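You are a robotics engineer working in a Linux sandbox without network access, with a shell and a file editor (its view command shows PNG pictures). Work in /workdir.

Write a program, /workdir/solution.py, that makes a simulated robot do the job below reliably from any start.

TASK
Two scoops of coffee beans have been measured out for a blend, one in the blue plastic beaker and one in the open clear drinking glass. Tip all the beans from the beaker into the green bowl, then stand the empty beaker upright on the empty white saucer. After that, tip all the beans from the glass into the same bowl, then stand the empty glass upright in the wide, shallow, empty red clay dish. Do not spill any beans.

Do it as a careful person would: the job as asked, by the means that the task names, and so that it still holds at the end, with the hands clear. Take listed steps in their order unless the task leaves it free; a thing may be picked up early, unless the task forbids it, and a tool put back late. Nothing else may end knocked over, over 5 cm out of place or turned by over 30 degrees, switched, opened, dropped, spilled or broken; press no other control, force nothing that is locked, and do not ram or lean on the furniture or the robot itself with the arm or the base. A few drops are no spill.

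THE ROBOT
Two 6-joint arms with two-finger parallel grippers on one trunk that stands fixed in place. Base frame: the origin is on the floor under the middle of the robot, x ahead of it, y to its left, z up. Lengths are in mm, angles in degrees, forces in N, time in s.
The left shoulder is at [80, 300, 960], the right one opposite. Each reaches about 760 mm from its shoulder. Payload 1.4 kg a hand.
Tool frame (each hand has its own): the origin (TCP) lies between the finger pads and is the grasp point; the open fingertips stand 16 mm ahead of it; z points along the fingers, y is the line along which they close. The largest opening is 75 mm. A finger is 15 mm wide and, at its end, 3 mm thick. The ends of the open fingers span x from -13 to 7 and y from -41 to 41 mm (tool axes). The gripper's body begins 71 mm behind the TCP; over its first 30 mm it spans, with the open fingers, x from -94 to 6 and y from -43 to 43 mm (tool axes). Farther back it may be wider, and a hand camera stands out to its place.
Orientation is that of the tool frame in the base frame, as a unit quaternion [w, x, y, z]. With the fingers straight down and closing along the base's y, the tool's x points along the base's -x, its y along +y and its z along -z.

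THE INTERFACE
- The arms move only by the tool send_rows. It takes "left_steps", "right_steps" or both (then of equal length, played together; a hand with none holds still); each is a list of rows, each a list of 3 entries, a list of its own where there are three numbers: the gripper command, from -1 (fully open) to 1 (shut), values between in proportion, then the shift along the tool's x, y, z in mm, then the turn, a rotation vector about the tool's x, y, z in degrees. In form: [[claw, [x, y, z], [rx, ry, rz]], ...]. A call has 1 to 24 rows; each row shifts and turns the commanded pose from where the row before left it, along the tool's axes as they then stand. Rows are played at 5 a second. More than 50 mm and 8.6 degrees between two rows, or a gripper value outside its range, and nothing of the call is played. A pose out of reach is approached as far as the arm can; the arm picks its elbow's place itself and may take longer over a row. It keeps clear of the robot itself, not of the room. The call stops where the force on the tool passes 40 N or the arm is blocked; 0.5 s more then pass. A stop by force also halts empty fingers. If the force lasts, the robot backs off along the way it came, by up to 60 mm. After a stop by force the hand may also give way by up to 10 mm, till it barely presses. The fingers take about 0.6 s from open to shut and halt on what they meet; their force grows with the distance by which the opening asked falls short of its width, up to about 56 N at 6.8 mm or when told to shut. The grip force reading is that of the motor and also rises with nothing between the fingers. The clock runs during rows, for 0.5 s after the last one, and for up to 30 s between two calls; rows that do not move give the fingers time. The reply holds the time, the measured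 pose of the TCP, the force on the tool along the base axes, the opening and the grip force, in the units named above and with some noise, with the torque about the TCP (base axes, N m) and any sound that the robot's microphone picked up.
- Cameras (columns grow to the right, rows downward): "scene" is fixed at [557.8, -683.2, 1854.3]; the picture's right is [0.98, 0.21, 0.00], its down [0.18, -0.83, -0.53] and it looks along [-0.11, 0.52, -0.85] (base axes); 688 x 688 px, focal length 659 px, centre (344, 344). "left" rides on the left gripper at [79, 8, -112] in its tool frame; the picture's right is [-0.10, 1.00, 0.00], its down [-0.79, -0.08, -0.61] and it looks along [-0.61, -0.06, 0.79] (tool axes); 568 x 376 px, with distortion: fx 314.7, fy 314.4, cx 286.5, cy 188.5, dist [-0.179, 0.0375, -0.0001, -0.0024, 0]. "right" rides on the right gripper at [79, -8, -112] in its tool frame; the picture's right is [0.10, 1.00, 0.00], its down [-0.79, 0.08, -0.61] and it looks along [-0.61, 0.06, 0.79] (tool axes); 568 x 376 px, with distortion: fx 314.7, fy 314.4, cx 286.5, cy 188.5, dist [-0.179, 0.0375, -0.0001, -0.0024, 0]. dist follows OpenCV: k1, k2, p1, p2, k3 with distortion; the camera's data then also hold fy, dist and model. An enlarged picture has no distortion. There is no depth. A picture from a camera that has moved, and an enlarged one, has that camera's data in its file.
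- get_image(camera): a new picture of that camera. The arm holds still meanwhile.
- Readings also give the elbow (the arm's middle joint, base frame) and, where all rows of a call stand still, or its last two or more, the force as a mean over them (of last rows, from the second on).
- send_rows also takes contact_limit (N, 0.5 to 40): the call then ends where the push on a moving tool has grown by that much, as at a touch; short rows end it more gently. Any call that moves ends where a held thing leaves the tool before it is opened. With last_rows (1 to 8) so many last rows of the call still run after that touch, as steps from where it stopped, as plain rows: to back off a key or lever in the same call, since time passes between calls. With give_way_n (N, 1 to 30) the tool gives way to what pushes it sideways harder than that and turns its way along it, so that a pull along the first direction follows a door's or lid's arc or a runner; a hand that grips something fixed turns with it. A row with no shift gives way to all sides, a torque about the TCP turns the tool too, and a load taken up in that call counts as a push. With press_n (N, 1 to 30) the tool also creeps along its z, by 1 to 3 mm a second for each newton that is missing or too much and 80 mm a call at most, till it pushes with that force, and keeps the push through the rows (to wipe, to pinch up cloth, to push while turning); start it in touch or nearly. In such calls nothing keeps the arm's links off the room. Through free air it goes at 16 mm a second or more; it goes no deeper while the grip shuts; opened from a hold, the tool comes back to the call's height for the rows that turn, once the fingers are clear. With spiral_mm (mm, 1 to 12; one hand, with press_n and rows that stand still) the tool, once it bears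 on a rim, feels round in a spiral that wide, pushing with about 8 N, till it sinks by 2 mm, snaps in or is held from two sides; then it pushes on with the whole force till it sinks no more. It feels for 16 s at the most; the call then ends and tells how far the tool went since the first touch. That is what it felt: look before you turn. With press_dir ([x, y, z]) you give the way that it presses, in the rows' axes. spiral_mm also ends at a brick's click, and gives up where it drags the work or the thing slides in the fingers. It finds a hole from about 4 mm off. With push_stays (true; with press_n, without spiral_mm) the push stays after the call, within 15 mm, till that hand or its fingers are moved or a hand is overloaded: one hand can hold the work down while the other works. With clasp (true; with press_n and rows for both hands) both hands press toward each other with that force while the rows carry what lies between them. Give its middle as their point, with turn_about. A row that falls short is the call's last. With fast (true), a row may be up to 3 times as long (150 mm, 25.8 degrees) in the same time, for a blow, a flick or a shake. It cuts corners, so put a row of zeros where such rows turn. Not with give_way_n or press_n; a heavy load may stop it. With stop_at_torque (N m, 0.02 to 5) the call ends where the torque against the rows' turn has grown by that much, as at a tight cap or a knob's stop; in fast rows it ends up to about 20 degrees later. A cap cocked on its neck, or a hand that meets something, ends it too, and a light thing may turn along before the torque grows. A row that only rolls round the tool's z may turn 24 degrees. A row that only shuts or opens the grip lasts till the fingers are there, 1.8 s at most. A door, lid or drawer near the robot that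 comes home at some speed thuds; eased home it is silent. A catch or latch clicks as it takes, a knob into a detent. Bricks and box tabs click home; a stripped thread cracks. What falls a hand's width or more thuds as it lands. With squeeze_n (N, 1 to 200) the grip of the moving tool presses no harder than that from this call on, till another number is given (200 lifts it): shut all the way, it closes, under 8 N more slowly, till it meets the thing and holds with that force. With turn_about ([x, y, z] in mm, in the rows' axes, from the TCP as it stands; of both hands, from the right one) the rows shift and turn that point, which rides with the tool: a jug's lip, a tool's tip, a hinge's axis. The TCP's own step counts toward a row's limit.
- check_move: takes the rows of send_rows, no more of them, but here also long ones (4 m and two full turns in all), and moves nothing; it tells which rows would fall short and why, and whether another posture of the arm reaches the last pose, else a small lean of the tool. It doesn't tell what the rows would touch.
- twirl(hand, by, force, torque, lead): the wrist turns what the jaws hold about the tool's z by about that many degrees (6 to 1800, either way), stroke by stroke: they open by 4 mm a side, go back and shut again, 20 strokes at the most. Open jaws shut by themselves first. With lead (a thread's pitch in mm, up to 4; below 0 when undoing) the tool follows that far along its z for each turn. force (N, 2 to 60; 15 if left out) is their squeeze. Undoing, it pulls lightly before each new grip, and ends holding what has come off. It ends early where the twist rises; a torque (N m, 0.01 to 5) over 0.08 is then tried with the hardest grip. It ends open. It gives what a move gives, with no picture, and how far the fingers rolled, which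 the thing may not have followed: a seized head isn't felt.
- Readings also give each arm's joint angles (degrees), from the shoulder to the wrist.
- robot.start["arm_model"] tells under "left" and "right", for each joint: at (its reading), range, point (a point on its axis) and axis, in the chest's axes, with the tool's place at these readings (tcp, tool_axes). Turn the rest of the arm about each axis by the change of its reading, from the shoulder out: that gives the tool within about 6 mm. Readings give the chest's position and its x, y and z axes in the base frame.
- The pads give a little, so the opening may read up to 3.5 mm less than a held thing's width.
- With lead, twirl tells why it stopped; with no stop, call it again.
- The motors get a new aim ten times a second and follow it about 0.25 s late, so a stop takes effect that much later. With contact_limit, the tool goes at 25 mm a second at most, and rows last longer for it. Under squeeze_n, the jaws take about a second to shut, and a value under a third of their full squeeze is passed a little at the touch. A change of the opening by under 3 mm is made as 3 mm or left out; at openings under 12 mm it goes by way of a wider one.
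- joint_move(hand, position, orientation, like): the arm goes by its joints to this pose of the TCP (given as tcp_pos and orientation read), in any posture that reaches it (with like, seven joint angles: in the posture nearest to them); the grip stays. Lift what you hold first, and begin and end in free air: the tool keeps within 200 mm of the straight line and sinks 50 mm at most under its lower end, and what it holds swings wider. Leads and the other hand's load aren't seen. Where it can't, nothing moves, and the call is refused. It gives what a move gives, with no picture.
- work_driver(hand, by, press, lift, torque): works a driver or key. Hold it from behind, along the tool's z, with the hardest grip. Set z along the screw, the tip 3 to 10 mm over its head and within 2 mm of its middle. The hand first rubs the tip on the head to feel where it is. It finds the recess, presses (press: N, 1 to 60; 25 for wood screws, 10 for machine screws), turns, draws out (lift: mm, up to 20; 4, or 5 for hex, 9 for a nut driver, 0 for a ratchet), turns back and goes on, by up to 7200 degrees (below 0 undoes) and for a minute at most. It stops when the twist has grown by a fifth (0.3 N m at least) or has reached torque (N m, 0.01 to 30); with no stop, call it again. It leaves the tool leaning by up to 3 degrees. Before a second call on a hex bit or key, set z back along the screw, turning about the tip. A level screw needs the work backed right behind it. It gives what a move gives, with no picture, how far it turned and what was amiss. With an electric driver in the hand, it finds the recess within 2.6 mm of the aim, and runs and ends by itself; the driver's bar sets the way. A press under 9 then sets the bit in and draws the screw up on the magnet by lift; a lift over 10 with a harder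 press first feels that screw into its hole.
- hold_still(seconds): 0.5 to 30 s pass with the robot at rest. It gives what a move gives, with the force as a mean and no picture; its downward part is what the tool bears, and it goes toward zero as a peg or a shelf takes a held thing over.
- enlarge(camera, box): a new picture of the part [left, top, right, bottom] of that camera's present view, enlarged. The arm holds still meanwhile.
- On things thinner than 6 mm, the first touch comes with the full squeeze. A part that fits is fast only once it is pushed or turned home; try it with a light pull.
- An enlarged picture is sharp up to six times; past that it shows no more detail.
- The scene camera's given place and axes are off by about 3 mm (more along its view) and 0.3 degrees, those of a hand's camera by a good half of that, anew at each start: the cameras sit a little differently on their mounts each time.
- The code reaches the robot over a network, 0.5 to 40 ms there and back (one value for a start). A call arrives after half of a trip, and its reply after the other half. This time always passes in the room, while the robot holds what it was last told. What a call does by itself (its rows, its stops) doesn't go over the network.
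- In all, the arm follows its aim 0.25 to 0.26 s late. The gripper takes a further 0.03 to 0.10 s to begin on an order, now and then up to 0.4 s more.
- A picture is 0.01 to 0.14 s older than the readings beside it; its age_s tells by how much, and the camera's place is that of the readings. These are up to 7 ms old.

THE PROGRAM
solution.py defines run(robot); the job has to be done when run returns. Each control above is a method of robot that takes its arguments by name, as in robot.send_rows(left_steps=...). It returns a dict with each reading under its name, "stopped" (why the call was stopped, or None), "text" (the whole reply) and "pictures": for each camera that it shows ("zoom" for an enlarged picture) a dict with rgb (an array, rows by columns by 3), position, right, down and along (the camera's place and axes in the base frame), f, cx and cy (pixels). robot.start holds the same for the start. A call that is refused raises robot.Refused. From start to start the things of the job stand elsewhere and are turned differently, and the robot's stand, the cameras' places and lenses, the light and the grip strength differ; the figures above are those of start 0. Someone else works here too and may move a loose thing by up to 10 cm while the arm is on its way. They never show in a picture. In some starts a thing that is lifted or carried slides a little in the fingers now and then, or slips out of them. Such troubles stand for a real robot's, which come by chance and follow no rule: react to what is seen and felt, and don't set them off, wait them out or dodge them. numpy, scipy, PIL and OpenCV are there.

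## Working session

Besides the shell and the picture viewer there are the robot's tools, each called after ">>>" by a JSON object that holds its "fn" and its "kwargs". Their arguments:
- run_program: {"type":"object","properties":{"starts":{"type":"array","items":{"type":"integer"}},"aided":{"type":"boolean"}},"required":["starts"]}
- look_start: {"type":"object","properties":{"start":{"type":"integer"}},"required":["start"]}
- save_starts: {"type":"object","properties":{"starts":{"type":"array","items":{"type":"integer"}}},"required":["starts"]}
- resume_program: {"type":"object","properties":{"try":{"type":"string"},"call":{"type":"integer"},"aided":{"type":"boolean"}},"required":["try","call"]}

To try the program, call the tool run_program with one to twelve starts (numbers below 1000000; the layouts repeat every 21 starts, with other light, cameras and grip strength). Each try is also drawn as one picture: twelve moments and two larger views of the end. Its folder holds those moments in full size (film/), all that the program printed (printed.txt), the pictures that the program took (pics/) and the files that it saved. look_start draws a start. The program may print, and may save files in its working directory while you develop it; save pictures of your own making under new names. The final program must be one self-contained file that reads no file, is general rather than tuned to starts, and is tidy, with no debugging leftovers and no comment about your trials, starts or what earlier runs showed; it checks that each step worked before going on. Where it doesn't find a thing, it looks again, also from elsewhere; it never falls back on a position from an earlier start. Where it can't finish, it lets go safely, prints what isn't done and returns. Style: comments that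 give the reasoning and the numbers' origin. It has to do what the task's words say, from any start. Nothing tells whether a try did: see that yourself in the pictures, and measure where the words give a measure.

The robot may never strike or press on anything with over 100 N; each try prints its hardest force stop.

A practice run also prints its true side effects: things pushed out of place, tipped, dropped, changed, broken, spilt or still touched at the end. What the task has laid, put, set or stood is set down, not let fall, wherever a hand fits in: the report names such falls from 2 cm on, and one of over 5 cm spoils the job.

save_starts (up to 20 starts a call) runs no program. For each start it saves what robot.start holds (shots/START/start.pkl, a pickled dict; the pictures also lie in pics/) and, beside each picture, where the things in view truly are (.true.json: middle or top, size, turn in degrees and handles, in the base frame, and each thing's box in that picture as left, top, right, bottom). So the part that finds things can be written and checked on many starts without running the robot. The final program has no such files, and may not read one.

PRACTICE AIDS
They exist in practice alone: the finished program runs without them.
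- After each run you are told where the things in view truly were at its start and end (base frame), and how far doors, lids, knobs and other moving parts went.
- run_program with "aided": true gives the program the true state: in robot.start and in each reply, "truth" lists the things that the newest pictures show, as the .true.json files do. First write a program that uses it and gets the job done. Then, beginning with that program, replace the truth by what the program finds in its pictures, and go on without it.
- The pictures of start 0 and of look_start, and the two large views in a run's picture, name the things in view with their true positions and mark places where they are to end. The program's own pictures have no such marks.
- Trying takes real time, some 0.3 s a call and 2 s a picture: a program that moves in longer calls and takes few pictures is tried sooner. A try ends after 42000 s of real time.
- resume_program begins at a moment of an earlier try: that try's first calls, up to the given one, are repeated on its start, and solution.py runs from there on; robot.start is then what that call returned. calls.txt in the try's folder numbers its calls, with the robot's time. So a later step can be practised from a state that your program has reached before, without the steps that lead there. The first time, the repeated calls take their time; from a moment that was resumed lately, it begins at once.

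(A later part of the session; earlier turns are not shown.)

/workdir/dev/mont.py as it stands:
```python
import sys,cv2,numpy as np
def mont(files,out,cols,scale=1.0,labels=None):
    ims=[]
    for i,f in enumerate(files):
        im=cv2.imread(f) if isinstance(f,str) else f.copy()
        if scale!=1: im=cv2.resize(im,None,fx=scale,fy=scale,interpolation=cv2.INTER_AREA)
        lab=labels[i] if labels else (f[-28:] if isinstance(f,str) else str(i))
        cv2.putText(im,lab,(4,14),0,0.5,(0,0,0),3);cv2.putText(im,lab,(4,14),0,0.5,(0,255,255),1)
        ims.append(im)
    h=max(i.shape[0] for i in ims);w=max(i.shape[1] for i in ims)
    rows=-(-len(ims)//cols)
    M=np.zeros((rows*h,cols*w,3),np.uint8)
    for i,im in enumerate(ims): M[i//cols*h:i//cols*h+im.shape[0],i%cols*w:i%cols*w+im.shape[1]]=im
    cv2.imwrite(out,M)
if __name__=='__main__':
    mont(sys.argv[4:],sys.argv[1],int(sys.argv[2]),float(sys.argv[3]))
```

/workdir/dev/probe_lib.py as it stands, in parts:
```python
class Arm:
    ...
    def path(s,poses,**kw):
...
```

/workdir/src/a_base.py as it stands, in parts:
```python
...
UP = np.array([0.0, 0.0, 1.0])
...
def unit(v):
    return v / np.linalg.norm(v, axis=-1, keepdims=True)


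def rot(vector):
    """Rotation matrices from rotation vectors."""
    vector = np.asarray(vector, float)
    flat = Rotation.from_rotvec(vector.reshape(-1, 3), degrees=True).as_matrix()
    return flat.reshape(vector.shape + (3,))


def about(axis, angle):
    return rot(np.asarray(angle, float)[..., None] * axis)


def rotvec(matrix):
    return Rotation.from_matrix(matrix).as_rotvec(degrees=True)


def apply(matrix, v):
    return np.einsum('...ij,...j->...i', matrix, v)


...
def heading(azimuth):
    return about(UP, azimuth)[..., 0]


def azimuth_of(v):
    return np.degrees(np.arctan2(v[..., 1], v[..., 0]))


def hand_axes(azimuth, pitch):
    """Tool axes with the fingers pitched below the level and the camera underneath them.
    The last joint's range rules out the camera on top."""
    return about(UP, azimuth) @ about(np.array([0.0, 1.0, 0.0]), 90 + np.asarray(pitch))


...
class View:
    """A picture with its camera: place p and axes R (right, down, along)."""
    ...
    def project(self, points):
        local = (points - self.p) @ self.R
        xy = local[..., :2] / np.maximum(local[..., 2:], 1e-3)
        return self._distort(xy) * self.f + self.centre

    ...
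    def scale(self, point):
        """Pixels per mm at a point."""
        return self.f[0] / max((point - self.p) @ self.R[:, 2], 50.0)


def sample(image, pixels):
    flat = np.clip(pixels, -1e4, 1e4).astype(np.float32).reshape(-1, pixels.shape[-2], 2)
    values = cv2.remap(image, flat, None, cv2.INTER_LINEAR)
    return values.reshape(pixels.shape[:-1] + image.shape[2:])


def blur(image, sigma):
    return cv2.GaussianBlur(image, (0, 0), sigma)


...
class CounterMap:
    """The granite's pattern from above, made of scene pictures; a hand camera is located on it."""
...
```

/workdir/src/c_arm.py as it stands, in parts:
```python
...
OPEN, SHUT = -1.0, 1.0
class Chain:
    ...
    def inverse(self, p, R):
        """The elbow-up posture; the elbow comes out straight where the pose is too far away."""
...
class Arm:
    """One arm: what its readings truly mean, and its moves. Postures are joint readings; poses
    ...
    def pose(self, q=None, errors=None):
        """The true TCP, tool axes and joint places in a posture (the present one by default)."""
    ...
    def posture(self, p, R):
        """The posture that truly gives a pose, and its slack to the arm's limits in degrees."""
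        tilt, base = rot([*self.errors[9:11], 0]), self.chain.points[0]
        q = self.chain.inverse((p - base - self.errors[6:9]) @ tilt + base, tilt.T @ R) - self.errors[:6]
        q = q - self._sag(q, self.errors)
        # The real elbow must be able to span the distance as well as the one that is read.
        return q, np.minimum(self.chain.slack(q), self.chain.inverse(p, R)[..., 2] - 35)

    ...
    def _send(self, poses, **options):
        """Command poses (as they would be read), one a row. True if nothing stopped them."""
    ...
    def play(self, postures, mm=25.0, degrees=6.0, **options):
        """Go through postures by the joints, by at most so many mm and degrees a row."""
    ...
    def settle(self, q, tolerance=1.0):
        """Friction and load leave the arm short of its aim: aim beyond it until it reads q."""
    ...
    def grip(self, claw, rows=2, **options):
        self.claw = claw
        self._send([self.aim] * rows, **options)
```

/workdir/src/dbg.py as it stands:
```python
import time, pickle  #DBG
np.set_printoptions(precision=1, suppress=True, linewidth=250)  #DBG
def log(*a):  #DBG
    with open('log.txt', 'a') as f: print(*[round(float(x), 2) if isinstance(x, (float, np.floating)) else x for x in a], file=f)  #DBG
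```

```bash
cd /workdir; cat > dev/p3.py <<'E'
def outline(profile,foot,axis,eye):
    pr=np.array(profile,float);e=eye-foot;eh=e@axis;u=e-eh*axis;rho=np.linalg.norm(u);u=u/rho;w=np.cross(axis,u)
    rad=lambda a:np.outer(np.cos(a),u)+np.outer(np.sin(a),w)
    a=np.linspace(0,2*np.pi,60,endpoint=False)
    P=[foot+pr[-1,0]*rad(a)+pr[-1,1]*axis];T=[rad(a+np.pi/2)]
    for k,((r0,h0),(r1,h1)) in enumerate(zip(pr,pr[1:])):
        sl=(r1-r0)/(h1-h0);c=(r0-sl*(h0-eh))/rho
        if abs(c)>=1: continue
        phi=np.arccos(c);h=np.arange(h0+2,h1,4.)
        for d in rad(np.array([phi,-phi])):
            P.append(foot+np.outer(r0+sl*(h-h0),d)+np.outer(h,axis));T.append(np.tile(unit(axis+sl*d),(len(h),1)))
        if k==0:
            a=np.linspace(-phi,phi,20);P.append(foot+r0*rad(a)+h0*axis);T.append(rad(a+np.pi/2))
    return np.vstack(P),np.vstack(T)
def edge_field(v,px,soft):
    im=blur(np.sqrt(v.rgb.astype(np.float32))*16,0.9)
    gx,gy=cv2.Sobel(im,-1,1,0)/8,cv2.Sobel(im,-1,0,1)/8
    e=(gx*gx+gy*gy).sum(-1);n=e+blur(e,3*px)+6
    return blur(np.dstack([(gx*gx-gy*gy).sum(-1)/n,(2*gx*gy).sum(-1)/n]),soft*px)
def support(v,F,P,T):
    uv=v.project(P);t=v.project(P+T)-uv;tx,ty=t[...,0],t[...,1]
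    f=sample(F,uv)
    return (f[...,0]*(ty*ty-tx*tx)-2*f[...,1]*tx*ty)/(tx*tx+ty*ty+1e-9)
SH={'tooth mug':[(27,0),(32,90)],'juice glass':[(29,0),(34,90)],'green bowl':[(75,75)],'saucer':[(59,15)],'clay dish':[(68,36)]}
def run(robot):
    sc=View(robot.start['pictures']['scene']);rec=[]
    def zoom(P,half):
        u=sc.project(np.array(P,float));half=int(min(344,half*sc.scale(np.array(P))));u,v=np.clip(u,half,688-half).astype(int).tolist()
        r=robot.enlarge(camera='scene',box=[u-half,v-half,u+half,v+half]);zoom.truth={t['name']:t for t in r['truth']}
        return View(r['pictures']['zoom'])
    def line(A,p,R,**k):
        p0,R0,_=A.pose(A.chain.inverse(*A.aim));s=np.linspace(0,1,9)[1:,None]
        q,sl=A.posture(p0+s*(p-p0),rot(s*rotvec(R@R0.T))@R0)
        if sl.min()<2: log('slack',sl)
        A.play(q,**k);return q[-1]
    arms=[(Arm(robot,'left'),1),(Arm(robot,'right'),-1)]
    for A,y in arms:
        p,R,_=A.pose();line(A,p+[-40,0,80],R);line(A,np.array([290,300*y,1020]),hand_axes(0,50))
    M=CounterMap([View(robot.get_image(camera='scene')['pictures']['scene'])]+[zoom([640,y,900],300) for y in (-280,180)])
    T={t['name']:t for t in robot.start['truth']};X={}
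    for n,pr in SH.items():
        c=np.r_[T[n]['centre'][:2],900];v=zoom(T[n]['centre'],110);P,Tn=outline(pr,c,UP,v.p);F=edge_field(v,v.scale(c),0.8)
        g=np.arange(-16,16.1,.7);d=np.stack([*np.meshgrid(g,g),np.zeros((len(g),)*2)],-1).reshape(-1,1,3)
        s=support(v,F,P+d,Tn).mean(1);X[n]=c+d[s.argmax(),0];log(n,X[n]-c,s.max())
    bowl=X['green bowl']
    for (A,y),cup,seat,floor,betas,lift in zip(arms,('tooth mug','juice glass'),('saucer','clay dish'),(4,6),BETAS,LIFTS):
        def look(tag):
            v=A.look(M);rec.append((tag,A.side,v.__dict__,A.pose(),A.opening));return v
        def state(tag):
            p,R,_=A.pose();zoom(p-30*UP,150);t=zoom.truth.get(cup)
            log('STATE',tag,t and ((np.array(t['centre'])+X[cup]-np.r_[T[cup]['centre'][:2],900]-p)@R,t['tilt'],t['centre'],t['foot_top_z']),A.opening)
        for p,R in (([430,250*y,1090],hand_axes(-8*y,55)),([540,170*y,1150],hand_axes(-15*y,20)@rot([0,0,85*y])),([520,250*y,1150],hand_axes(10*y,20)@rot([0,0,-85*y]))):
            A.play([A.posture(np.array(p,float),R)[0]],mm=35,degrees=8);look('cal')
        log('errors',A.errors)
        c=X[cup];az=azimuth_of(c-A.chain.points[0]);R=hand_axes(az,TH);f=heading(az);g=c+HG*UP-4*f
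        A.play([A.posture(g-70*f+100*UP,R)[0]],degrees=8);look('above')
        A.settle(line(A,g-65*f+15*UP,R));look('pre')
        A.settle(line(A,g,R,mm=10));look('in');state('in')
        A.grip(SHUT,3,squeeze_n=25);look('shut');state('shut')
        p,R,_=A.pose();foot,axis=(c-p)@R,UP@R
        line(A,g+105*UP,R,mm=12);look('lifted');state('lifted')
        best=None;rad=azimuth_of(bowl-A.chain.points[0]);tau=np.arange(0,131,5.)
        for beta in betas:
            for a in rad+y*np.arange(-80,20,3.):
                d=heading(a+beta*y);Q=about(np.cross(UP,d),tau);R0=hand_axes(a,TH)
                lip=bowl-22*d+np.outer(76+lift+np.interp(tau,[0,40,75],[110-lift,60-lift*.6,0]),UP)
                q,sl=A.posture(lip-apply(Q,R0@(foot+90*axis)+32*d),Q@R0)
                if best is None or sl.min()>best[0]: best=sl.min(),beta,a-rad,q
        log('pour',best[:3]);q=best[3]
        A.play([q[0]],mm=18);look('bowl')
        i0=0
        for t in (60,75,85,95,105,115,125):
            i=t//5;A.play(q[i0+1:i+1],mm=12,degrees=5 if t<=60 else 2);i0=i;state(f'tilt{t}')
            if t in (60,95,125): look(f'tilt{t}')
        A.play(q[:i0][::-1]);look('back');state('back')
        s=X[seat];az=azimuth_of(s-A.chain.points[0]);R=hand_axes(az,TH);f=heading(az);g=s+floor*UP-R@foot
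        A.play([A.posture(g+100*UP,R)[0]]);A.settle(line(A,g+15*UP,R,mm=15));look('hover');state('hover')
        for k in range(8):
            A._send([(A.aim[0]-3*UP,A.aim[1])])
        state('down');A.grip(OPEN,3);state('open')
        line(A,g-70*f+15*UP,R,mm=10);look('after');line(A,g-90*f+110*UP,R);line(A,np.array([290,300*y,1040]),hand_axes(0,45));log('errors',A.errors)
    zoom(bowl,150);pickle.dump(rec,open('rec.pkl','wb'))
TH=30;HG=50;BETAS=((-45,-50),(-90,-95));LIFTS=(42,62)
E
cat src/a_base.py src/dbg.py src/c_arm.py dev/p3.py > solution.py
```

```text
(no output)
```

>>> {"fn": "run_program", "kwargs": {"starts": [36], "aided": true}}

```text
start 36: the program ran to its end; ended at 166 s after 152 calls; force stops 0; side effects: none; picture: runs/005_start36/film.png
truly, at the start (base frame, mm): tooth mug middle [518.0, 154.0, 945.0], turned 26.0 degrees; green bowl middle [534.0, -28.0, 938.0], turned -178.0 degrees; saucer middle [634.0, 183.0, 908.0], turned 91.0 degrees; juice glass middle [620.0, -200.0, 945.0], turned -95.0 degrees; clay dish middle [539.0, -360.0, 918.0], turned 110.0 degrees; cutlery top drawer middle [602.0, 250.0, 760.0], slid to 0.0 (shut 0.0, open 270.0); linen top drawer middle [601.0, -360.0, 738.0], slid to 0.0 (shut 0.0, open 270.0); cutlery second drawer middle [602.0, 250.0, 597.0], slid to 0.0 (shut 0.0, open 270.0); small clay dish middle [760.0, 370.0, 920.0], turned 90.0 degrees; oven temperature dial middle [203.0, 607.0, 795.0], turned to 0.0 degrees (shut 0.0, open 260.0); sauce bowl middle [770.0, 210.0, 930.0], turned 90.0 degrees; spray bottle middle [300.0, 670.0, 1035.0], turned 90.0 degrees; piece of cured cheese middle [836.0, 346.0, 919.0], turned -150.0 degrees
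truly, at the end (base frame, mm): tooth mug middle [638.0, 178.0, 950.0], turned 31.0 degrees; green bowl middle [535.0, -27.0, 938.0], turned 173.0 degrees; saucer middle [634.0, 183.0, 908.0], turned 91.0 degrees; juice glass middle [541.0, -358.0, 949.0], turned -111.0 degrees; clay dish middle [539.0, -360.0, 918.0], turned 110.0 degrees; spray bottle middle [300.0, 670.0, 1035.0], turned 90.0 degrees; cutlery top drawer middle [602.0, 250.0, 760.0], slid to 0.0 (shut 0.0, open 270.0); linen top drawer middle [601.0, -360.0, 738.0], slid to 0.0 (shut 0.0, open 270.0)
truly, parts that move: cutlery top drawer slides from 0 (shut) to 270 (open) mm: 0 at the start, 0 to 0 on the way, 0 at the end; linen top drawer slides from 0 (shut) to 270 (open) mm: 0 at the start, 0 to 0 on the way, 0 at the end; cutlery second drawer slides from 0 (shut) to 270 (open) mm: 0 at the start, 0 to 0 on the way, 0 at the end; oven temperature dial turns from 0 (shut) to 260 (open) degrees: 0 at the start, 0 to 0 on the way, 0 at the end; spray bottle trigger turns from 0 (shut) to 20 (open) degrees: -0 at the start, -0 to -0 on the way, -0 at the end
```

```bash
cd /workdir; R=runs/005_start36; grep -v '^    [lr] t' $R/log.txt | sed 's/array//; s/ sd .*//; s/  */ /g' | cut -c1-170; grep '^    [lr] t' $R/log.txt | grep "\['" | sed 's/ at .* op / op /' | cut -c1-200 | head -20; ls $R/pics/*zoom.png | xargs -n1 basename | tr '\n' ' '
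```

```text
tooth mug [5. 0.1 0. ] 0.39
juice glass [2.9 0.1 0. ] 0.26
green bowl [ 3.6 -0.6 0. ] 0.43
saucer [ 4.3 -2.7 0. ] 0.43
clay dish [2.2 0.8 0. ] 0.39
 sight left [ 7.4 3. 80.5 60.9 89.7 -0.2] innov [-0.1 -2.8 0.1] [-1.2 -2.7 1.6]
 sight left [ 22.1 2.8 98.1 11.6 96.3 -83.9] innov [4.9 3. 0.2] [-0. 0.4 -0.1]
 sight left [ 7. -7. 108.2 11.3 105.6 88.7] innov [-0.7 -3.2 -3.9] [ 0.1 -0.2 -0.4]
errors [-0. -0.6 -0.1 -2.1 0. 1.9 -0.2 1.5 -2.5 0.3 -0.1 1.2 0.5 2.8 1.3 -1.7 0.1 0. -0. ]
 sight left [ 17.3 -9. 115.6 15. 89.9 -1.6] innov [-0.7 0.2 0.8] [-0.2 -0.2 0.1]
 sight left [ 17.5 -4.1 131.5 -6. 89.9 -1.6] innov [-1.1 -1.8 0.8] [ 0.1 -0.2 0.4]
 sight left [ 17.5 11.4 118.4 -7.7 89.9 -1.6] innov [-0.5 -0.9 0.2] [ 0. -0.1 0.1]
STATE in (([1.8, 0.2, 6.6]), 0, [518.0, 154.0, 945.0], [900.0, 990.0]) 75.0
 sight left [ 17.4 11.6 118.1 -7.4 89.8 -1.8] innov [ 0.3 -0.9 0.1] [-0.1 0.2 -0.3]
STATE shut (([ 1.8, -0.2, 5.9]), 0, [518.0, 154.0, 945.0], [900.0, 990.0]) 60.3
 sight left [ 17.4 7. 100.7 16.4 89.7 -1.9] innov [-0.6 -0. -0.5] [ 0.1 0.2 -0.1]
STATE lifted (([ 1.8, -0.3, 7. ]), 2, [517.0, 154.0, 1035.0], [988.0, 1081.0]) 60.3
pour (np.float64(-4.261447513052417), -50, np.float64(-26.0))
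 sight left [ 20.9 31.6 66.9 31. 57. -23.9] innov [-0.8 3. 1.5] [ 0.4 0.6 -0.2]
STATE tilt60 (([ 3.2, -0.2, 8.1]), 59, [558.0, 45.0, 1035.0], [984.0, 1086.0]) 60.3
 sight left [ 36. 42.1 45. 55.9 108.2 -56.5] innov [ 2.7 1.9 -0.9] [-0. 0.6 0.1]
STATE tilt75 (([ 2.3, -0.4, 7. ]), 74, [558.0, 43.0, 1033.0], [989.0, 1076.0]) 60.1
STATE tilt85 (([ 2.2, -1.1, 7. ]), 84, [557.0, 40.0, 1040.0], [1004.0, 1077.0]) 60.1
STATE tilt95 (([ 2. , -1.3, 6.9]), 95, [556.0, 34.0, 1047.0], [1011.0, 1082.0]) 60.1
 sight left [ 44.2 49.8 42.5 53.5 139.3 -73.5] innov [-0.6 -1.8 -1.1] [ 0.8 -0.2 0.2]
STATE tilt105 (([ 1.1, -1. , 6.3]), 105, [555.0, 28.0, 1056.0], [1014.0, 1099.0]) 60.1
STATE tilt115 (([ 2.5, -0.9, 6.5]), 115, [553.0, 20.0, 1054.0], [1006.0, 1102.0]) 60.1
STATE tilt125 (([ 1.5, -1.5, 6.3]), 126, [551.0, 10.0, 1054.0], [1002.0, 1106.0]) 60.1
 sight left [ 48.3 50. 61.6 16.6 161.9 -108.9] innov [-0.8 -0.6 -1.4] [ 0.6 -0.2 -0. ]
 sight left [ 21.3 33.2 65.3 32.2 56.5 -24.6] innov [-2. -1.9 0.6] [ 0.2 0.1 -0.2]
STATE back (([ 1.2, -1.7, 7.7]), 2, [550.0, 19.0, 1028.0], [982.0, 1075.0]) 60.1
 sight left [11.7 31.8 85.2 5. 89.4 -2.2] innov [-0.7 -1.5 -0.7] [ 0. 0.1 -0.2]
STATE hover (([ 1.6, -1.9, 6.5]), 0, [634.0, 178.0, 964.0], [919.0, 1009.0]) 60.1
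STATE down (([ 1.3, -1.1, 6.6]), 1, [638.0, 178.0, 950.0], [905.0, 996.0]) 60.1
STATE open (([ 1.8, -2.5, 6.3]), 0, [638.0, 178.0, 950.0], [905.0, 995.0]) 75.0
 sight left [ 11.8 17.8 106.7 -2.2 89.6 -2.1] innov [-0. 0.2 -0.5] [-0.1 -0.2 0. ]
errors [-0.1 0.2 0.1 -1.8 -0.1 1.9 -1.9 1. 0.1 0.3 -0.4 0.2 0.2 2.6 0.4 -1.8 0.1 0. -0. ]
 sight right [ 7.4 2.6 80.8 60.7 89.7 -0.2] innov [-2.1 0.8 -1.9] [ 2.5 -4.2 -0.4]
 sight right [ 22.2 3.6 96.5 13. 97.7 -83.7] innov [ 3.1 -2.6 1.7] [-0.5 -0.3 -0.3]
 sight right [ 7.3 -5.1 106. 13.5 106.7 89.2] innov [-2.1 3. -1.4] [-0.4 -0.3 0.4]
errors [ -0.8 -0.2 -0. -4.4 -1.9 0.9 -12.5 -1. -0.7 -0.3 0. 1. 0.5 2.6 -0.5 -1.3 -0.1 0.2 0. ]
 sight right [10.3 10.9 95.4 17.3 91.9 -0.2] innov [ 0. -0.4 1. ] [ 0. -0.1 -0.2]
 sight right [ 10.8 16.1 109.1 -1.9 91.8 -0.6] innov [-0.3 -0.2 0.5] [-0.1 0.1 -0.2]
 sight right [10.8 30.8 91.6 1.4 91.9 -0.5] innov [-0.4 -0.1 0.4] [-0.1 0. 0. ]
STATE in (([ 1.2, -0.3, 5.9]), 0, [620.0, -200.0, 945.0], [900.0, 990.0]) 75.0
 sight right [10.7 30.8 91.4 1.4 91.8 -0.6] innov [-0.8 0.4 -0.2] [-0.1 0.2 0.2]
STATE shut (([2.7, 0.3, 6. ]), 0, [620.0, -200.0, 945.0], [900.0, 990.0]) 63.4
 sight right [10.6 29.3 72.7 25.7 91.7 -0.6] innov [-0.2 0.7 -0.7] [-0.2 0.3 0.2]
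STATE lifted (([3.1, 0.3, 6.8]), 4, [615.0, -201.0, 1022.0], [974.0, 1070.0]) 63.4
pour (np.float64(1.470459104742524), -95, np.float64(35.0))
 sight right [ 16.5 45.7 42.6 48.5 52.2 -29.8] FAILED
STATE tilt60 (([ 2.3, -0.7, 6. ]), 55, [605.0, -58.0, 1024.0], [963.0, 1084.0]) 63.4
 sight right [ 22.7 26.6 96.9 -14.2 73. -64.4] innov [ 0.5 -0.9 0.1] [-0.2 0.1 -0.1]
STATE tilt75 (([ 1.5, -0.9, 5.6]), 71, [603.0, -56.0, 1039.0], [984.0, 1094.0]) 63.3
STATE tilt85 (([ 1.8, -2.4, 4.8]), 82, [599.0, -55.0, 1053.0], [1004.0, 1101.0]) 63.3
STATE tilt95 (([ 2.3, -2.6, 5.8]), 91, [597.0, -52.0, 1060.0], [1016.0, 1103.0]) 63.3
 sight right [ 25. 29.4 110.1 -49.6 76.6 -89.4] innov [-0.3 -0.8 2.2] [-0.1 -0.2 -0.3]
STATE tilt105 (([ 2.4, -1.3, 6.2]), 101, [592.0, -49.0, 1067.0], [1016.0, 1117.0]) 63.3
STATE tilt115 (([ 1.7, -1.4, 5.7]), 112, [584.0, -45.0, 1075.0], [1019.0, 1131.0]) 63.3
STATE tilt125 (([-0.3, -1.3, 6.9]), 122, [574.0, -38.0, 1076.0], [1016.0, 1136.0]) 63.3
 sight right [ 24.9 39.4 111.5 -76. 71. -111.2] innov [-0.8 2.2 -0.1] [-0.1 0.1 0. ]
 sight right [ 16.8 46.1 41.1 49.1 51.8 -30.5] FAILED
STATE back (([3. , 4.1, 7.6]), 2, [581.0, -47.0, 1036.0], [990.0, 1082.0]) 63.3
 sight right [ -6.1 12.6 110.3 3. 91.5 -0.9] innov [ 0.2 2. -0. ] [0. 0. 0.1]
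STATE hover (([2.2, 1.4, 6.2]), 2, [540.0, -358.0, 966.0], [920.0, 1013.0]) 63.3
STATE down (([1.4, 0.7, 5.5]), 1, [542.0, -359.0, 950.0], [904.0, 996.0]) 63.3
STATE open (([5.8, 1.5, 4.5]), 0, [541.0, -358.0, 949.0], [904.0, 994.0]) 75.0
 sight right [ -6. -2.8 128.4 -2.3 91.6 -0.7] innov [1. 0.7 1.2] [-0. 0. 0.1]
errors [ -0.9 -0.3 0.3 -4.6 -1.9 0.8 -11.6 0.4 0.4 -0.2 -0.1 1. 0.6 2.5 -0.5 -1.3 -0.1 0.3 0. ]
007_zoom.png 008_zoom.png 009_zoom.png 010_zoom.png 011_zoom.png 012_zoom.png 013_zoom.png 033_zoom.png 037_zoom.png 040_zoom.png 046_zoom.png 049_zoom.png 052_zoom.png 054_zoom.png 057_zoom.png 060_zoom.png 062_zoom.png 067_zoom.png 076_zoom.png 086_zoom.png 088_zoom.png 118_zoom.png 121_zoom.png 124_zoom.png 130_zoom.png 133_zoom.png 135_zoom.png 138_zoom.png 141_zoom.png 143_zoom.png 145_zoom.png 150_zoom.png 159_zoom.png 168_zoom.png 171_zoom.png 176_zoom.png 
```

```bash
cd /workdir; P=runs/005_start36/pics; python3 dev/mont.py dev/m1.png 5 0.55 $P/{049,052,054,057,060,062,067,133,135,138,141,143,145,150,176}_zoom.png;  grep '^    [lr] t' runs/005_start36/log.txt | sed 's/ q \[[^]]*\]//; s/  */ /g' | sed -n '6,55p' | cut -c1-125
```

```text
 l t 14.7 n 15 at [ 540.6 170.7 1149.3] lag [ 0.5 0.7 -0.7] [-0.2 0.6 0.1] F [3.7, -0.5, 1.9] op 75.0 0.0 
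 l t 20.5 n 24 at [ 522.3 245.1 1147.5] lag [ 2.5 -2.9 -0.9] [ 0.3 0.1 -0.5] F [6.8, -3.1, 3.2] op 75.0 0.0 
 l t 21.2 n 1 at [ 521.9 247.7 1148.5] lag [ 1.9 -2.3 -1.5] [ 0.4 0.1 -0.3] F [2.7, -0.5, 0.7] op 75.0 0.0 
 l t 25.2 n 15 at [ 455.3 177.1 1050.4] lag [2.9 0.8 0.4] [-0. -0.1 0.3] F [3.9, -0.1, 2.5] op 75.0 0.1 
 l t 27.2 n 6 at [457.2 176.1 968.5] lag [0.1 1.2 3.6] [-0.1 -0.3 0.2] F [-1.6, 0.2, 2.5] op 75.0 0.1 
 l t 27.9 n 1 at [457.8 175.1 966.2] lag [0.8 1.2 4. ] [-0.1 -0.4 0.1] F [1.5, 1.5, 2.5] op 75.0 0.1 
 l t 28.6 n 1 at [457.5 175.2 965.3] lag [1. 1.6 4.2] [-0.1 -0.4 0.1] F [0.0, 0.6, 3.1] op 75.0 0.0 
 l t 31.2 n 9 at [514.9 156.7 949.2] lag [-4.3 1.5 -0.8] [0.1 0.4 0.2] F [-3.9, 1.3, -1.0] op 75.0 0.2 
 l t 31.9 n 1 at [518.5 155.6 949.7] lag [-4.1 1.5 -0.9] [0.1 0.3 0.2] F [-7.4, 2.7, -0.1] op 75.0 0.1 
 l t 34.1 n 3 at [519.1 155.9 949.4] lag [-3.4 2. -1.3] [0.2 0.4 0.1] F [-2.7, 0.8, -0.2] op 60.3 25.5 
 l t 37.1 n 11 at [ 517.5 155.9 1040.3] lag [ -1.9 0.6 -14.6] [ 0.6 1.7 -0.1] F [0.6, -0.6, -3.5] op 60.3 25.5 
 l t 40.0 n 10 at [ 553.8 29.5 1041.5] lag [-1.1 4.2 -3.9] [0.6 0.6 0.9] F [0.3, -0.4, 0.2] op 60.3 25.9 
 l t 43.8 n 15 at [ 557.9 42.8 1041.6] lag [-2.8 0.5 0.1] [-0.7 0.5 -0.2] F [-2.7, 3.0, -2.5] op 60.3 25.4 
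 l t 46.8 n 10 at [ 558.2 40.3 1037.9] lag [-1.8 1.1 -1.4] [-0.9 0.8 0. ] F [-2.9, 3.4, -2.5] op 60.1 24.5 
 l t 48.9 n 8 at [ 557.4 36.5 1044.6] lag [-1.1 1.7 -2.6] [-0.7 0.8 -0.2] F [-3.7, 5.7, -2.9] op 60.1 24.9 
 l t 51.0 n 8 at [ 556.4 30.1 1050.9] lag [-0.1 0.8 -3.2] [-0.4 0.9 -0.4] F [5.5, -5.7, 1.6] op 60.1 25.2 
 l t 53.7 n 8 at [ 555.4 24.6 1058.8] lag [ 1. 1.9 -0.7] [-0.7 0.5 -0.3] F [0.5, -1.4, 1.1] op 60.1 24.9 
 l t 56.2 n 8 at [ 553.2 15.1 1054.9] lag [ 1.4 0. -9.1] [ 0.3 1.2 -0.4] F [-5.8, 9.7, -3.1] op 60.1 24.4 
 l t 58.3 n 8 at [ 551.4 5.4 1054.9] lag [ 2.4 -1.3 -12.2] [ 0.5 1.2 -0.6] F [3.5, -6.0, -0.6] op 60.1 25.2 
 l t 64.2 n 24 at [ 554.5 25.2 1032.8] lag [ -1. -1. -10.5] [ 1.1 1.3 -0.3] F [5.9, -2.2, 1.4] op 60.1 24.8 
 l t 67.2 n 11 at [ 632.6 179. 1038.8] lag [ -1.5 -2.6 -14.5] [ 0.6 2. -0.8] F [3.3, -0.7, -0.6] op 60.1 24.9 
 l t 69.3 n 8 at [632.4 179.5 971.8] lag [-1.5 -2. 3.4] [ 0.3 0.1 -0.8] F [0.5, 0.3, 2.0] op 60.1 25.0 
 l t 70.0 n 1 at [632.4 181.6 968.2] lag [-2.7 -1.6 2.5] [ 0.3 0.3 -0.6] F [0.5, -0.1, 1.8] op 60.1 24.9 
 l t 70.8 n 1 at [632.6 181.6 965.6] lag [-3.8 -1.6 -0.2] [ 0.4 0.6 -0.6] F [-7.6, 1.8, 0.0] op 60.1 25.1 
 l t 71.5 n 1 at [632.9 181.5 965.4] lag [-4.5 -1.6 -2.7] [ 0.4 0.6 -0.6] F [-6.4, 0.7, -1.3] op 60.1 24.5 
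 l t 72.2 n 1 at [634.5 181.1 968.8] lag [-3.7 -2. -1.7] [ 0.3 0.2 -0.6] F [-5.5, 0.8, -0.6] op 60.1 25.2 
 l t 73.2 n 1 at [634.7 180.9 965.7] lag [-3.7 -2. -1.7] [ 0.3 0.5 -0.6] F [-5.0, 0.7, 0.2] op 60.1 24.9 
 l t 73.9 n 1 at [635. 180.9 965. ] lag [-3.4 -2.1 0.7] [ 0.3 0.5 -0.6] F [-3.1, 0.8, 0.6] op 60.1 24.5 
 l t 74.6 n 1 at [636.1 180.7 964.3] lag [-2.3 -2.3 2.9] [ 0.3 0.3 -0.6] F [-1.0, -0.4, 1.8] op 60.1 24.8 
 l t 75.3 n 1 at [635.7 180.7 961.1] lag [-2.6 -2.2 2.7] [ 0.3 0.3 -0.6] F [-1.3, -0.4, 1.4] op 60.1 24.9 
 l t 76.0 n 1 at [636.6 181.6 958.6] lag [-1.7 -1.4 3.3] [ 0.3 0.3 -0.5] F [-0.9, -0.7, 1.2] op 60.1 24.2 
 l t 76.8 n 1 at [636.1 181.8 955. ] lag [-2.3 -1.3 2.6] [ 0.3 0.3 -0.5] F [-0.2, -0.9, 1.6] op 60.1 24.8 
 l t 77.5 n 1 at [636.9 181.6 954. ] lag [-1.5 -1.4 4.6] [ 0.2 0. -0.5] F [0.2, -0.6, 2.9] op 60.1 24.3 
 l t 78.2 n 1 at [638.3 180.3 954.4] lag [-0. -2.8 8. ] [ 0.1 -0.6 -0.6] F [1.6, -1.3, 3.3] op 60.1 24.7 
 l t 79.5 n 3 at [639. 181.5 954.7] lag [ 0.7 -1.6 8.2] [ 0.1 -0.8 -0.4] F [0.3, -0.2, 2.7] op 75.0 0.1 
 l t 82.0 n 10 at [567. 194.4 962.9] lag [ 1.6 -1.3 -5.5] [ 0.4 0.5 -0.5] F [4.9, -0.9, -0.1] op 75.0 0.0 
 l t 84.1 n 6 at [ 547. 199.1 1052.2] lag [ 1.1 -0.7 -11.1] [ 0.4 0.8 -0.2] F [0.2, 0.6, -2.7] op 75.0 0.0 
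 l t 87.4 n 14 at [ 292.7 299.4 1042. ] lag [ 2.7 -0.5 1.9] [-0.2 -0.6 0.3] F [1.4, -2.3, 1.8] op 75.0 0.0 
 r t 89.3 n 7 at [ 427.9 -251.4 1089.8] lag [-2. -1.4 -0.2] [ 0.2 -0.2 -0.3] F [-6.1, -1.6, -5.4] op 75.0 0.1 
 r t 93.1 n 14 at [ 538.2 -171.1 1155.1] lag [-1.7 -1. 5.1] [ 0.6 -0.4 0.2] F [1.4, -1.0, 1.2] op 75.0 0.1 
 r t 98.9 n 24 at [ 521.7 -245.2 1148. ] lag [ 2. 2.8 -0.5] [-0. 0. 0.6] F [3.1, 1.6, 2.1] op 75.0 0.1 
 r t 99.6 n 1 at [ 521.8 -247.2 1148.9] lag [ 1.8 2.8 -1.1] [-0.4 0.2 0.7] F [3.1, 0.3, 2.3] op 75.0 0.1 
 r t 103.5 n 15 at [ 548. -216.1 1050.6] lag [-2. -3.2 0.6] [ 0.3 -0.1 -0.9] F [-3.6, -1.3, -2.5] op 75.0 0.0 
 r t 105.4 n 6 at [ 555.7 -214.5 973.2] lag [ 0.9 -2.5 8.2] [ 0.2 -0.7 -0.6] F [2.6, -0.3, 2.9] op 75.0 0.1 
 r t 106.1 n 1 at [ 554.5 -211.3 965.8] lag [ 0.4 -1.4 7.3] [ 0.1 -0.5 -0.3] F [0.7, 0.8, 1.6] op 75.0 0.1 
 r t 106.8 n 1 at [ 554.8 -211.1 965.2] lag [ 0.4 -0.6 7.3] [ 0.1 -0.5 -0.2] F [0.3, -0.7, 2.1] op 75.0 0.1 
 r t 109.5 n 9 at [ 617.7 -200.4 954.7] lag [-1.1 0.1 4.7] [ 0.2 -0.6 -0.3] F [-8.0, -1.2, -0.6] op 75.0 0.1 
 r t 110.2 n 1 at [ 618.2 -201.4 949.6] lag [-1.6 -0.8 3.4] [ 0.1 -0.1 -0.4] F [-4.8, -1.3, 0.4] op 75.0 0.1 
 r t 110.9 n 1 at [ 618.6 -200.3 948.8] lag [-1.8 -0.4 2.4] [ 0. 0. -0.3] F [-6.3, -1.0, -0.6] op 75.0 0.0 
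 r t 111.6 n 1 at [ 618.6 -200.3 948.8] lag [-2.2 -0.2 1.5] [ 0. 0. -0.3] F [-3.5, -0.4, -0.1] op 75.0 0.1 
```

View /workdir/dev/m1.png

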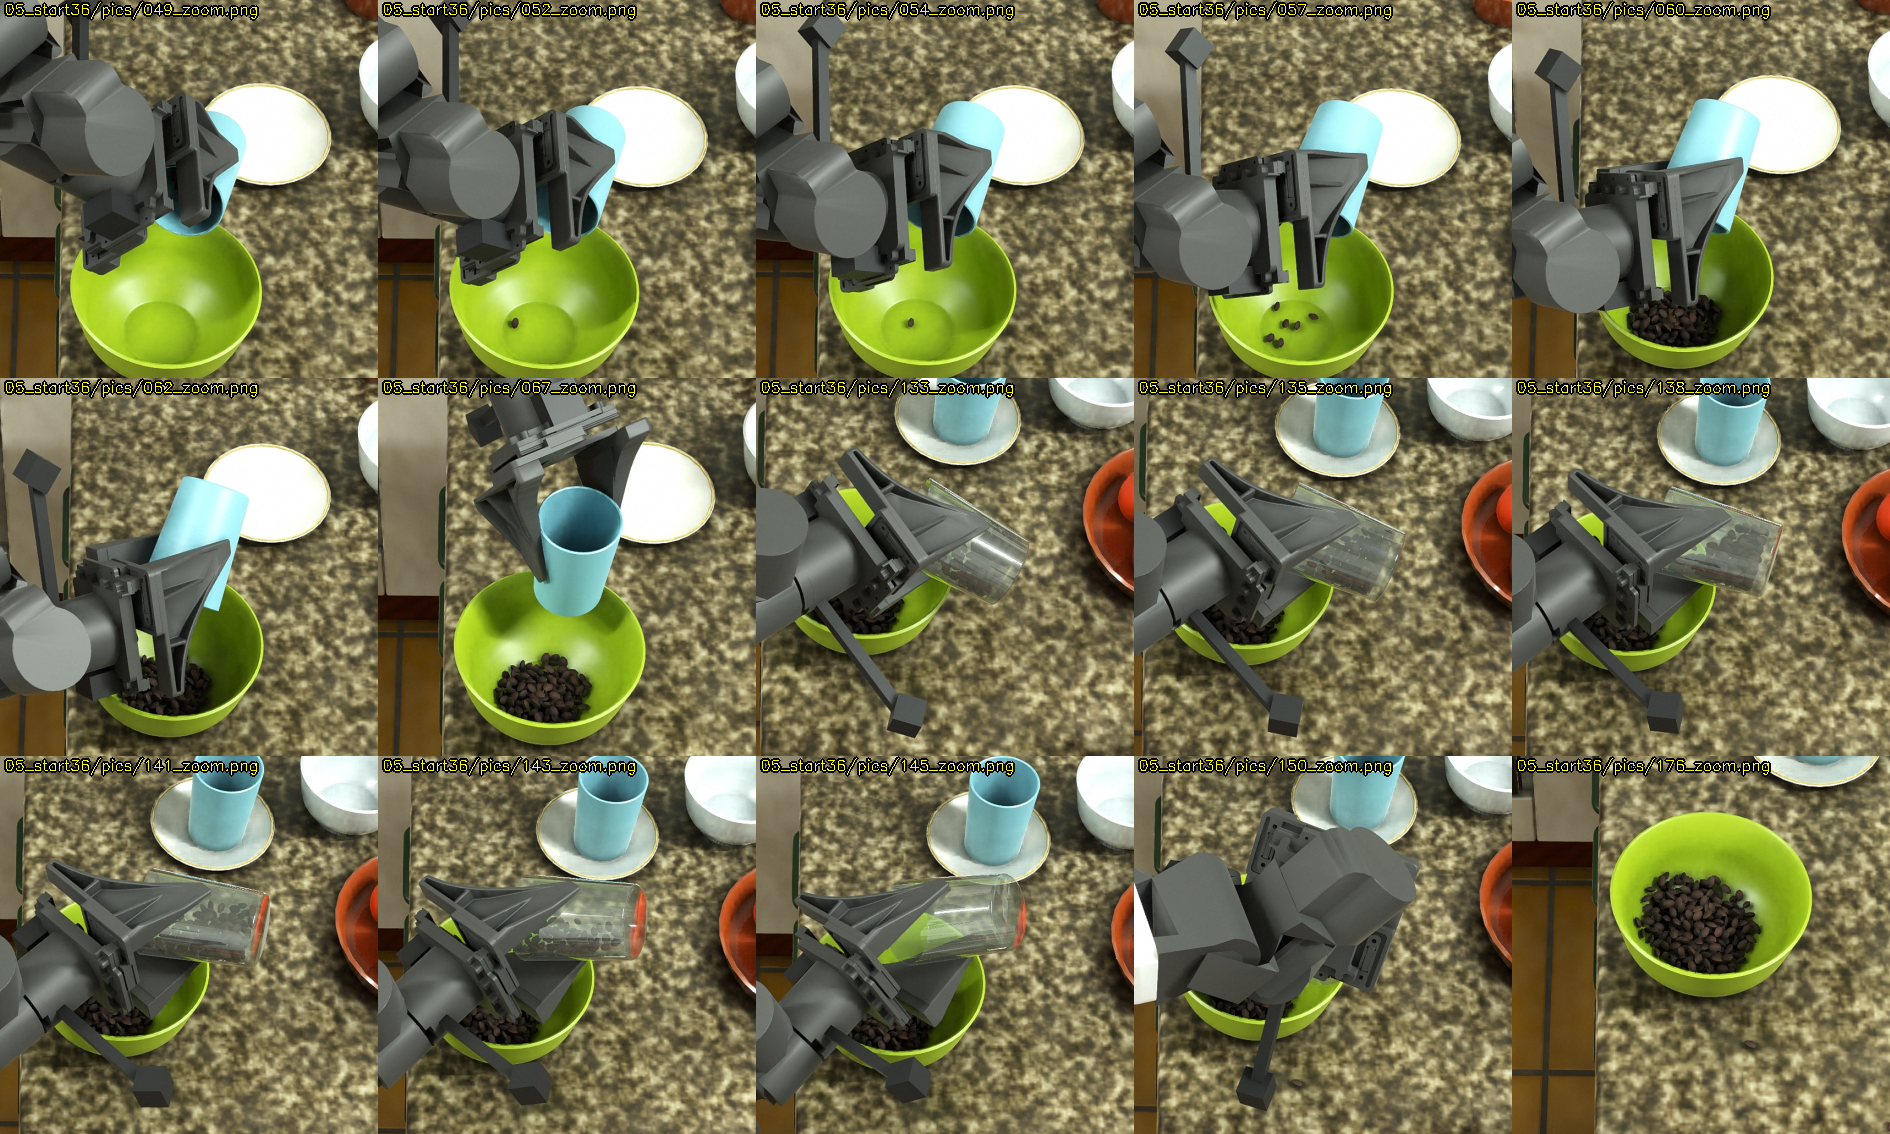

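```bash
cd /workdir; P=runs/005_start36/pics; python3 dev/mont.py dev/m1.png 3 0.9 $P/{145,150,176}_zoom.png;  grep '^    r t' runs/005_start36/log.txt | sed 's/ q \[[^]]*\]//; s/  */ /g' | sed -n '14,29p' | cut -c1-125; python3 - <<'E'
import pickle,sys;sys.path.insert(0,'dev')
from mont import mont
r=pickle.load(open('runs/005_start36/rec.pkl','rb'))
s=[x for x in r if x[0] in ('above','pre','shut','tilt125','hover')]
mont([x[2]['rgb'][::-1,::-1,::-1].copy() for x in s],'dev/m2.png',5,0.68,[x[0] for x in s])
E
```

```text
 r t 111.6 n 1 at [ 618.6 -200.3 948.8] lag [-2.2 -0.2 1.5] [ 0. 0. -0.3] F [-3.5, -0.4, -0.1] op 75.0 0.1 
 r t 112.3 n 1 at [ 618.6 -200.3 948.8] lag [-2.5 -0. 0.6] [ 0. 0. -0.3] F [-3.4, -0.1, -1.4] op 75.0 0.1 
 r t 114.3 n 3 at [ 619.4 -201. 950.4] lag [-1.5 -0.6 2. ] [ 0.1 -0.2 -0.3] F [-4.5, -1.0, 0.0] op 63.4 26.3 
 r t 117.3 n 11 at [ 614.2 -202. 1028.5] lag [ -5.7 -1.5 -25.8] [-0.7 4. -0. ] F [-1.7, 0.5, -4.5] op 63.4 26.3 
 r t 120.6 n 12 at [ 584.9 -56.7 1037.1] lag [-2.4 -5.8 -9. ] [-1.3 1.9 -1.4] F [-5.5, -1.1, -3.2] op 63.4 26.0 
 r t 124.2 n 15 at [ 602.2 -59.9 1026.1] lag [ -3. -2.7 -29.2] [-0.8 5.1 -0.3] F [5.5, 2.5, -1.6] op 63.4 25.6 
 r t 127.1 n 10 at [ 600.5 -58.1 1039.3] lag [ -1.7 -2.1 -19. ] [-0.7 4.2 -0.2] F [0.7, 0.4, -0.5] op 63.3 25.4 
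 r t 129.1 n 7 at [ 596.7 -56.3 1051. ] lag [ -1.3 -1.8 -15.2] [-0.7 3.7 -0.1] F [-3.5, -1.1, 0.5] op 63.3 25.0 
 r t 131.0 n 7 at [ 594.1 -53.7 1057.1] lag [ 1.2 -1.1 -16.1] [-0.6 4. -0.2] F [0.4, -0.6, 1.0] op 63.3 25.1 
 r t 133.3 n 7 at [ 589. -51.1 1064.5] lag [ 2.7 -0.3 -15.8] [-0.9 3.9 -0.3] F [-0.4, -1.0, 1.1] op 63.3 24.9 
 r t 135.3 n 7 at [ 582.3 -47.5 1071.9] lag [ 3.3 0.6 -13.1] [-0.5 3.7 -0.2] F [0.0, -0.3, 1.5] op 63.3 25.1 
 r t 137.2 n 7 at [ 573.1 -43.1 1073. ] lag [ 1.9 2.1 -15.3] [-1. 3.5 0.3] F [-4.1, -0.3, 0.6] op 63.3 25.0 
 r t 142.9 n 23 at [ 585.5 -53.2 1042.5] lag [-2.4 -2. -4.2] [-1.1 0.9 -0.4] F [7.9, 1.8, 2.6] op 63.3 24.7 
 r t 146.5 n 15 at [ 533.7 -355.7 1041.1] lag [ -4.4 3.4 -14.7] [0.3 3.2 0.6] F [6.6, -0.1, 1.2] op 63.3 25.2 
 r t 148.6 n 8 at [ 531.5 -355.7 965.7] lag [-6.3 3.2 -5.3] [0.2 2. 0.6] F [-0.4, 0.2, 2.1] op 63.3 24.6 
 r t 149.3 n 1 at [ 532.6 -357.7 962.8] lag [-10.4 3.9 -12.3] [0.2 2.6 0.5] F [-4.7, 0.1, -2.7] op 63.3 25.2 
```

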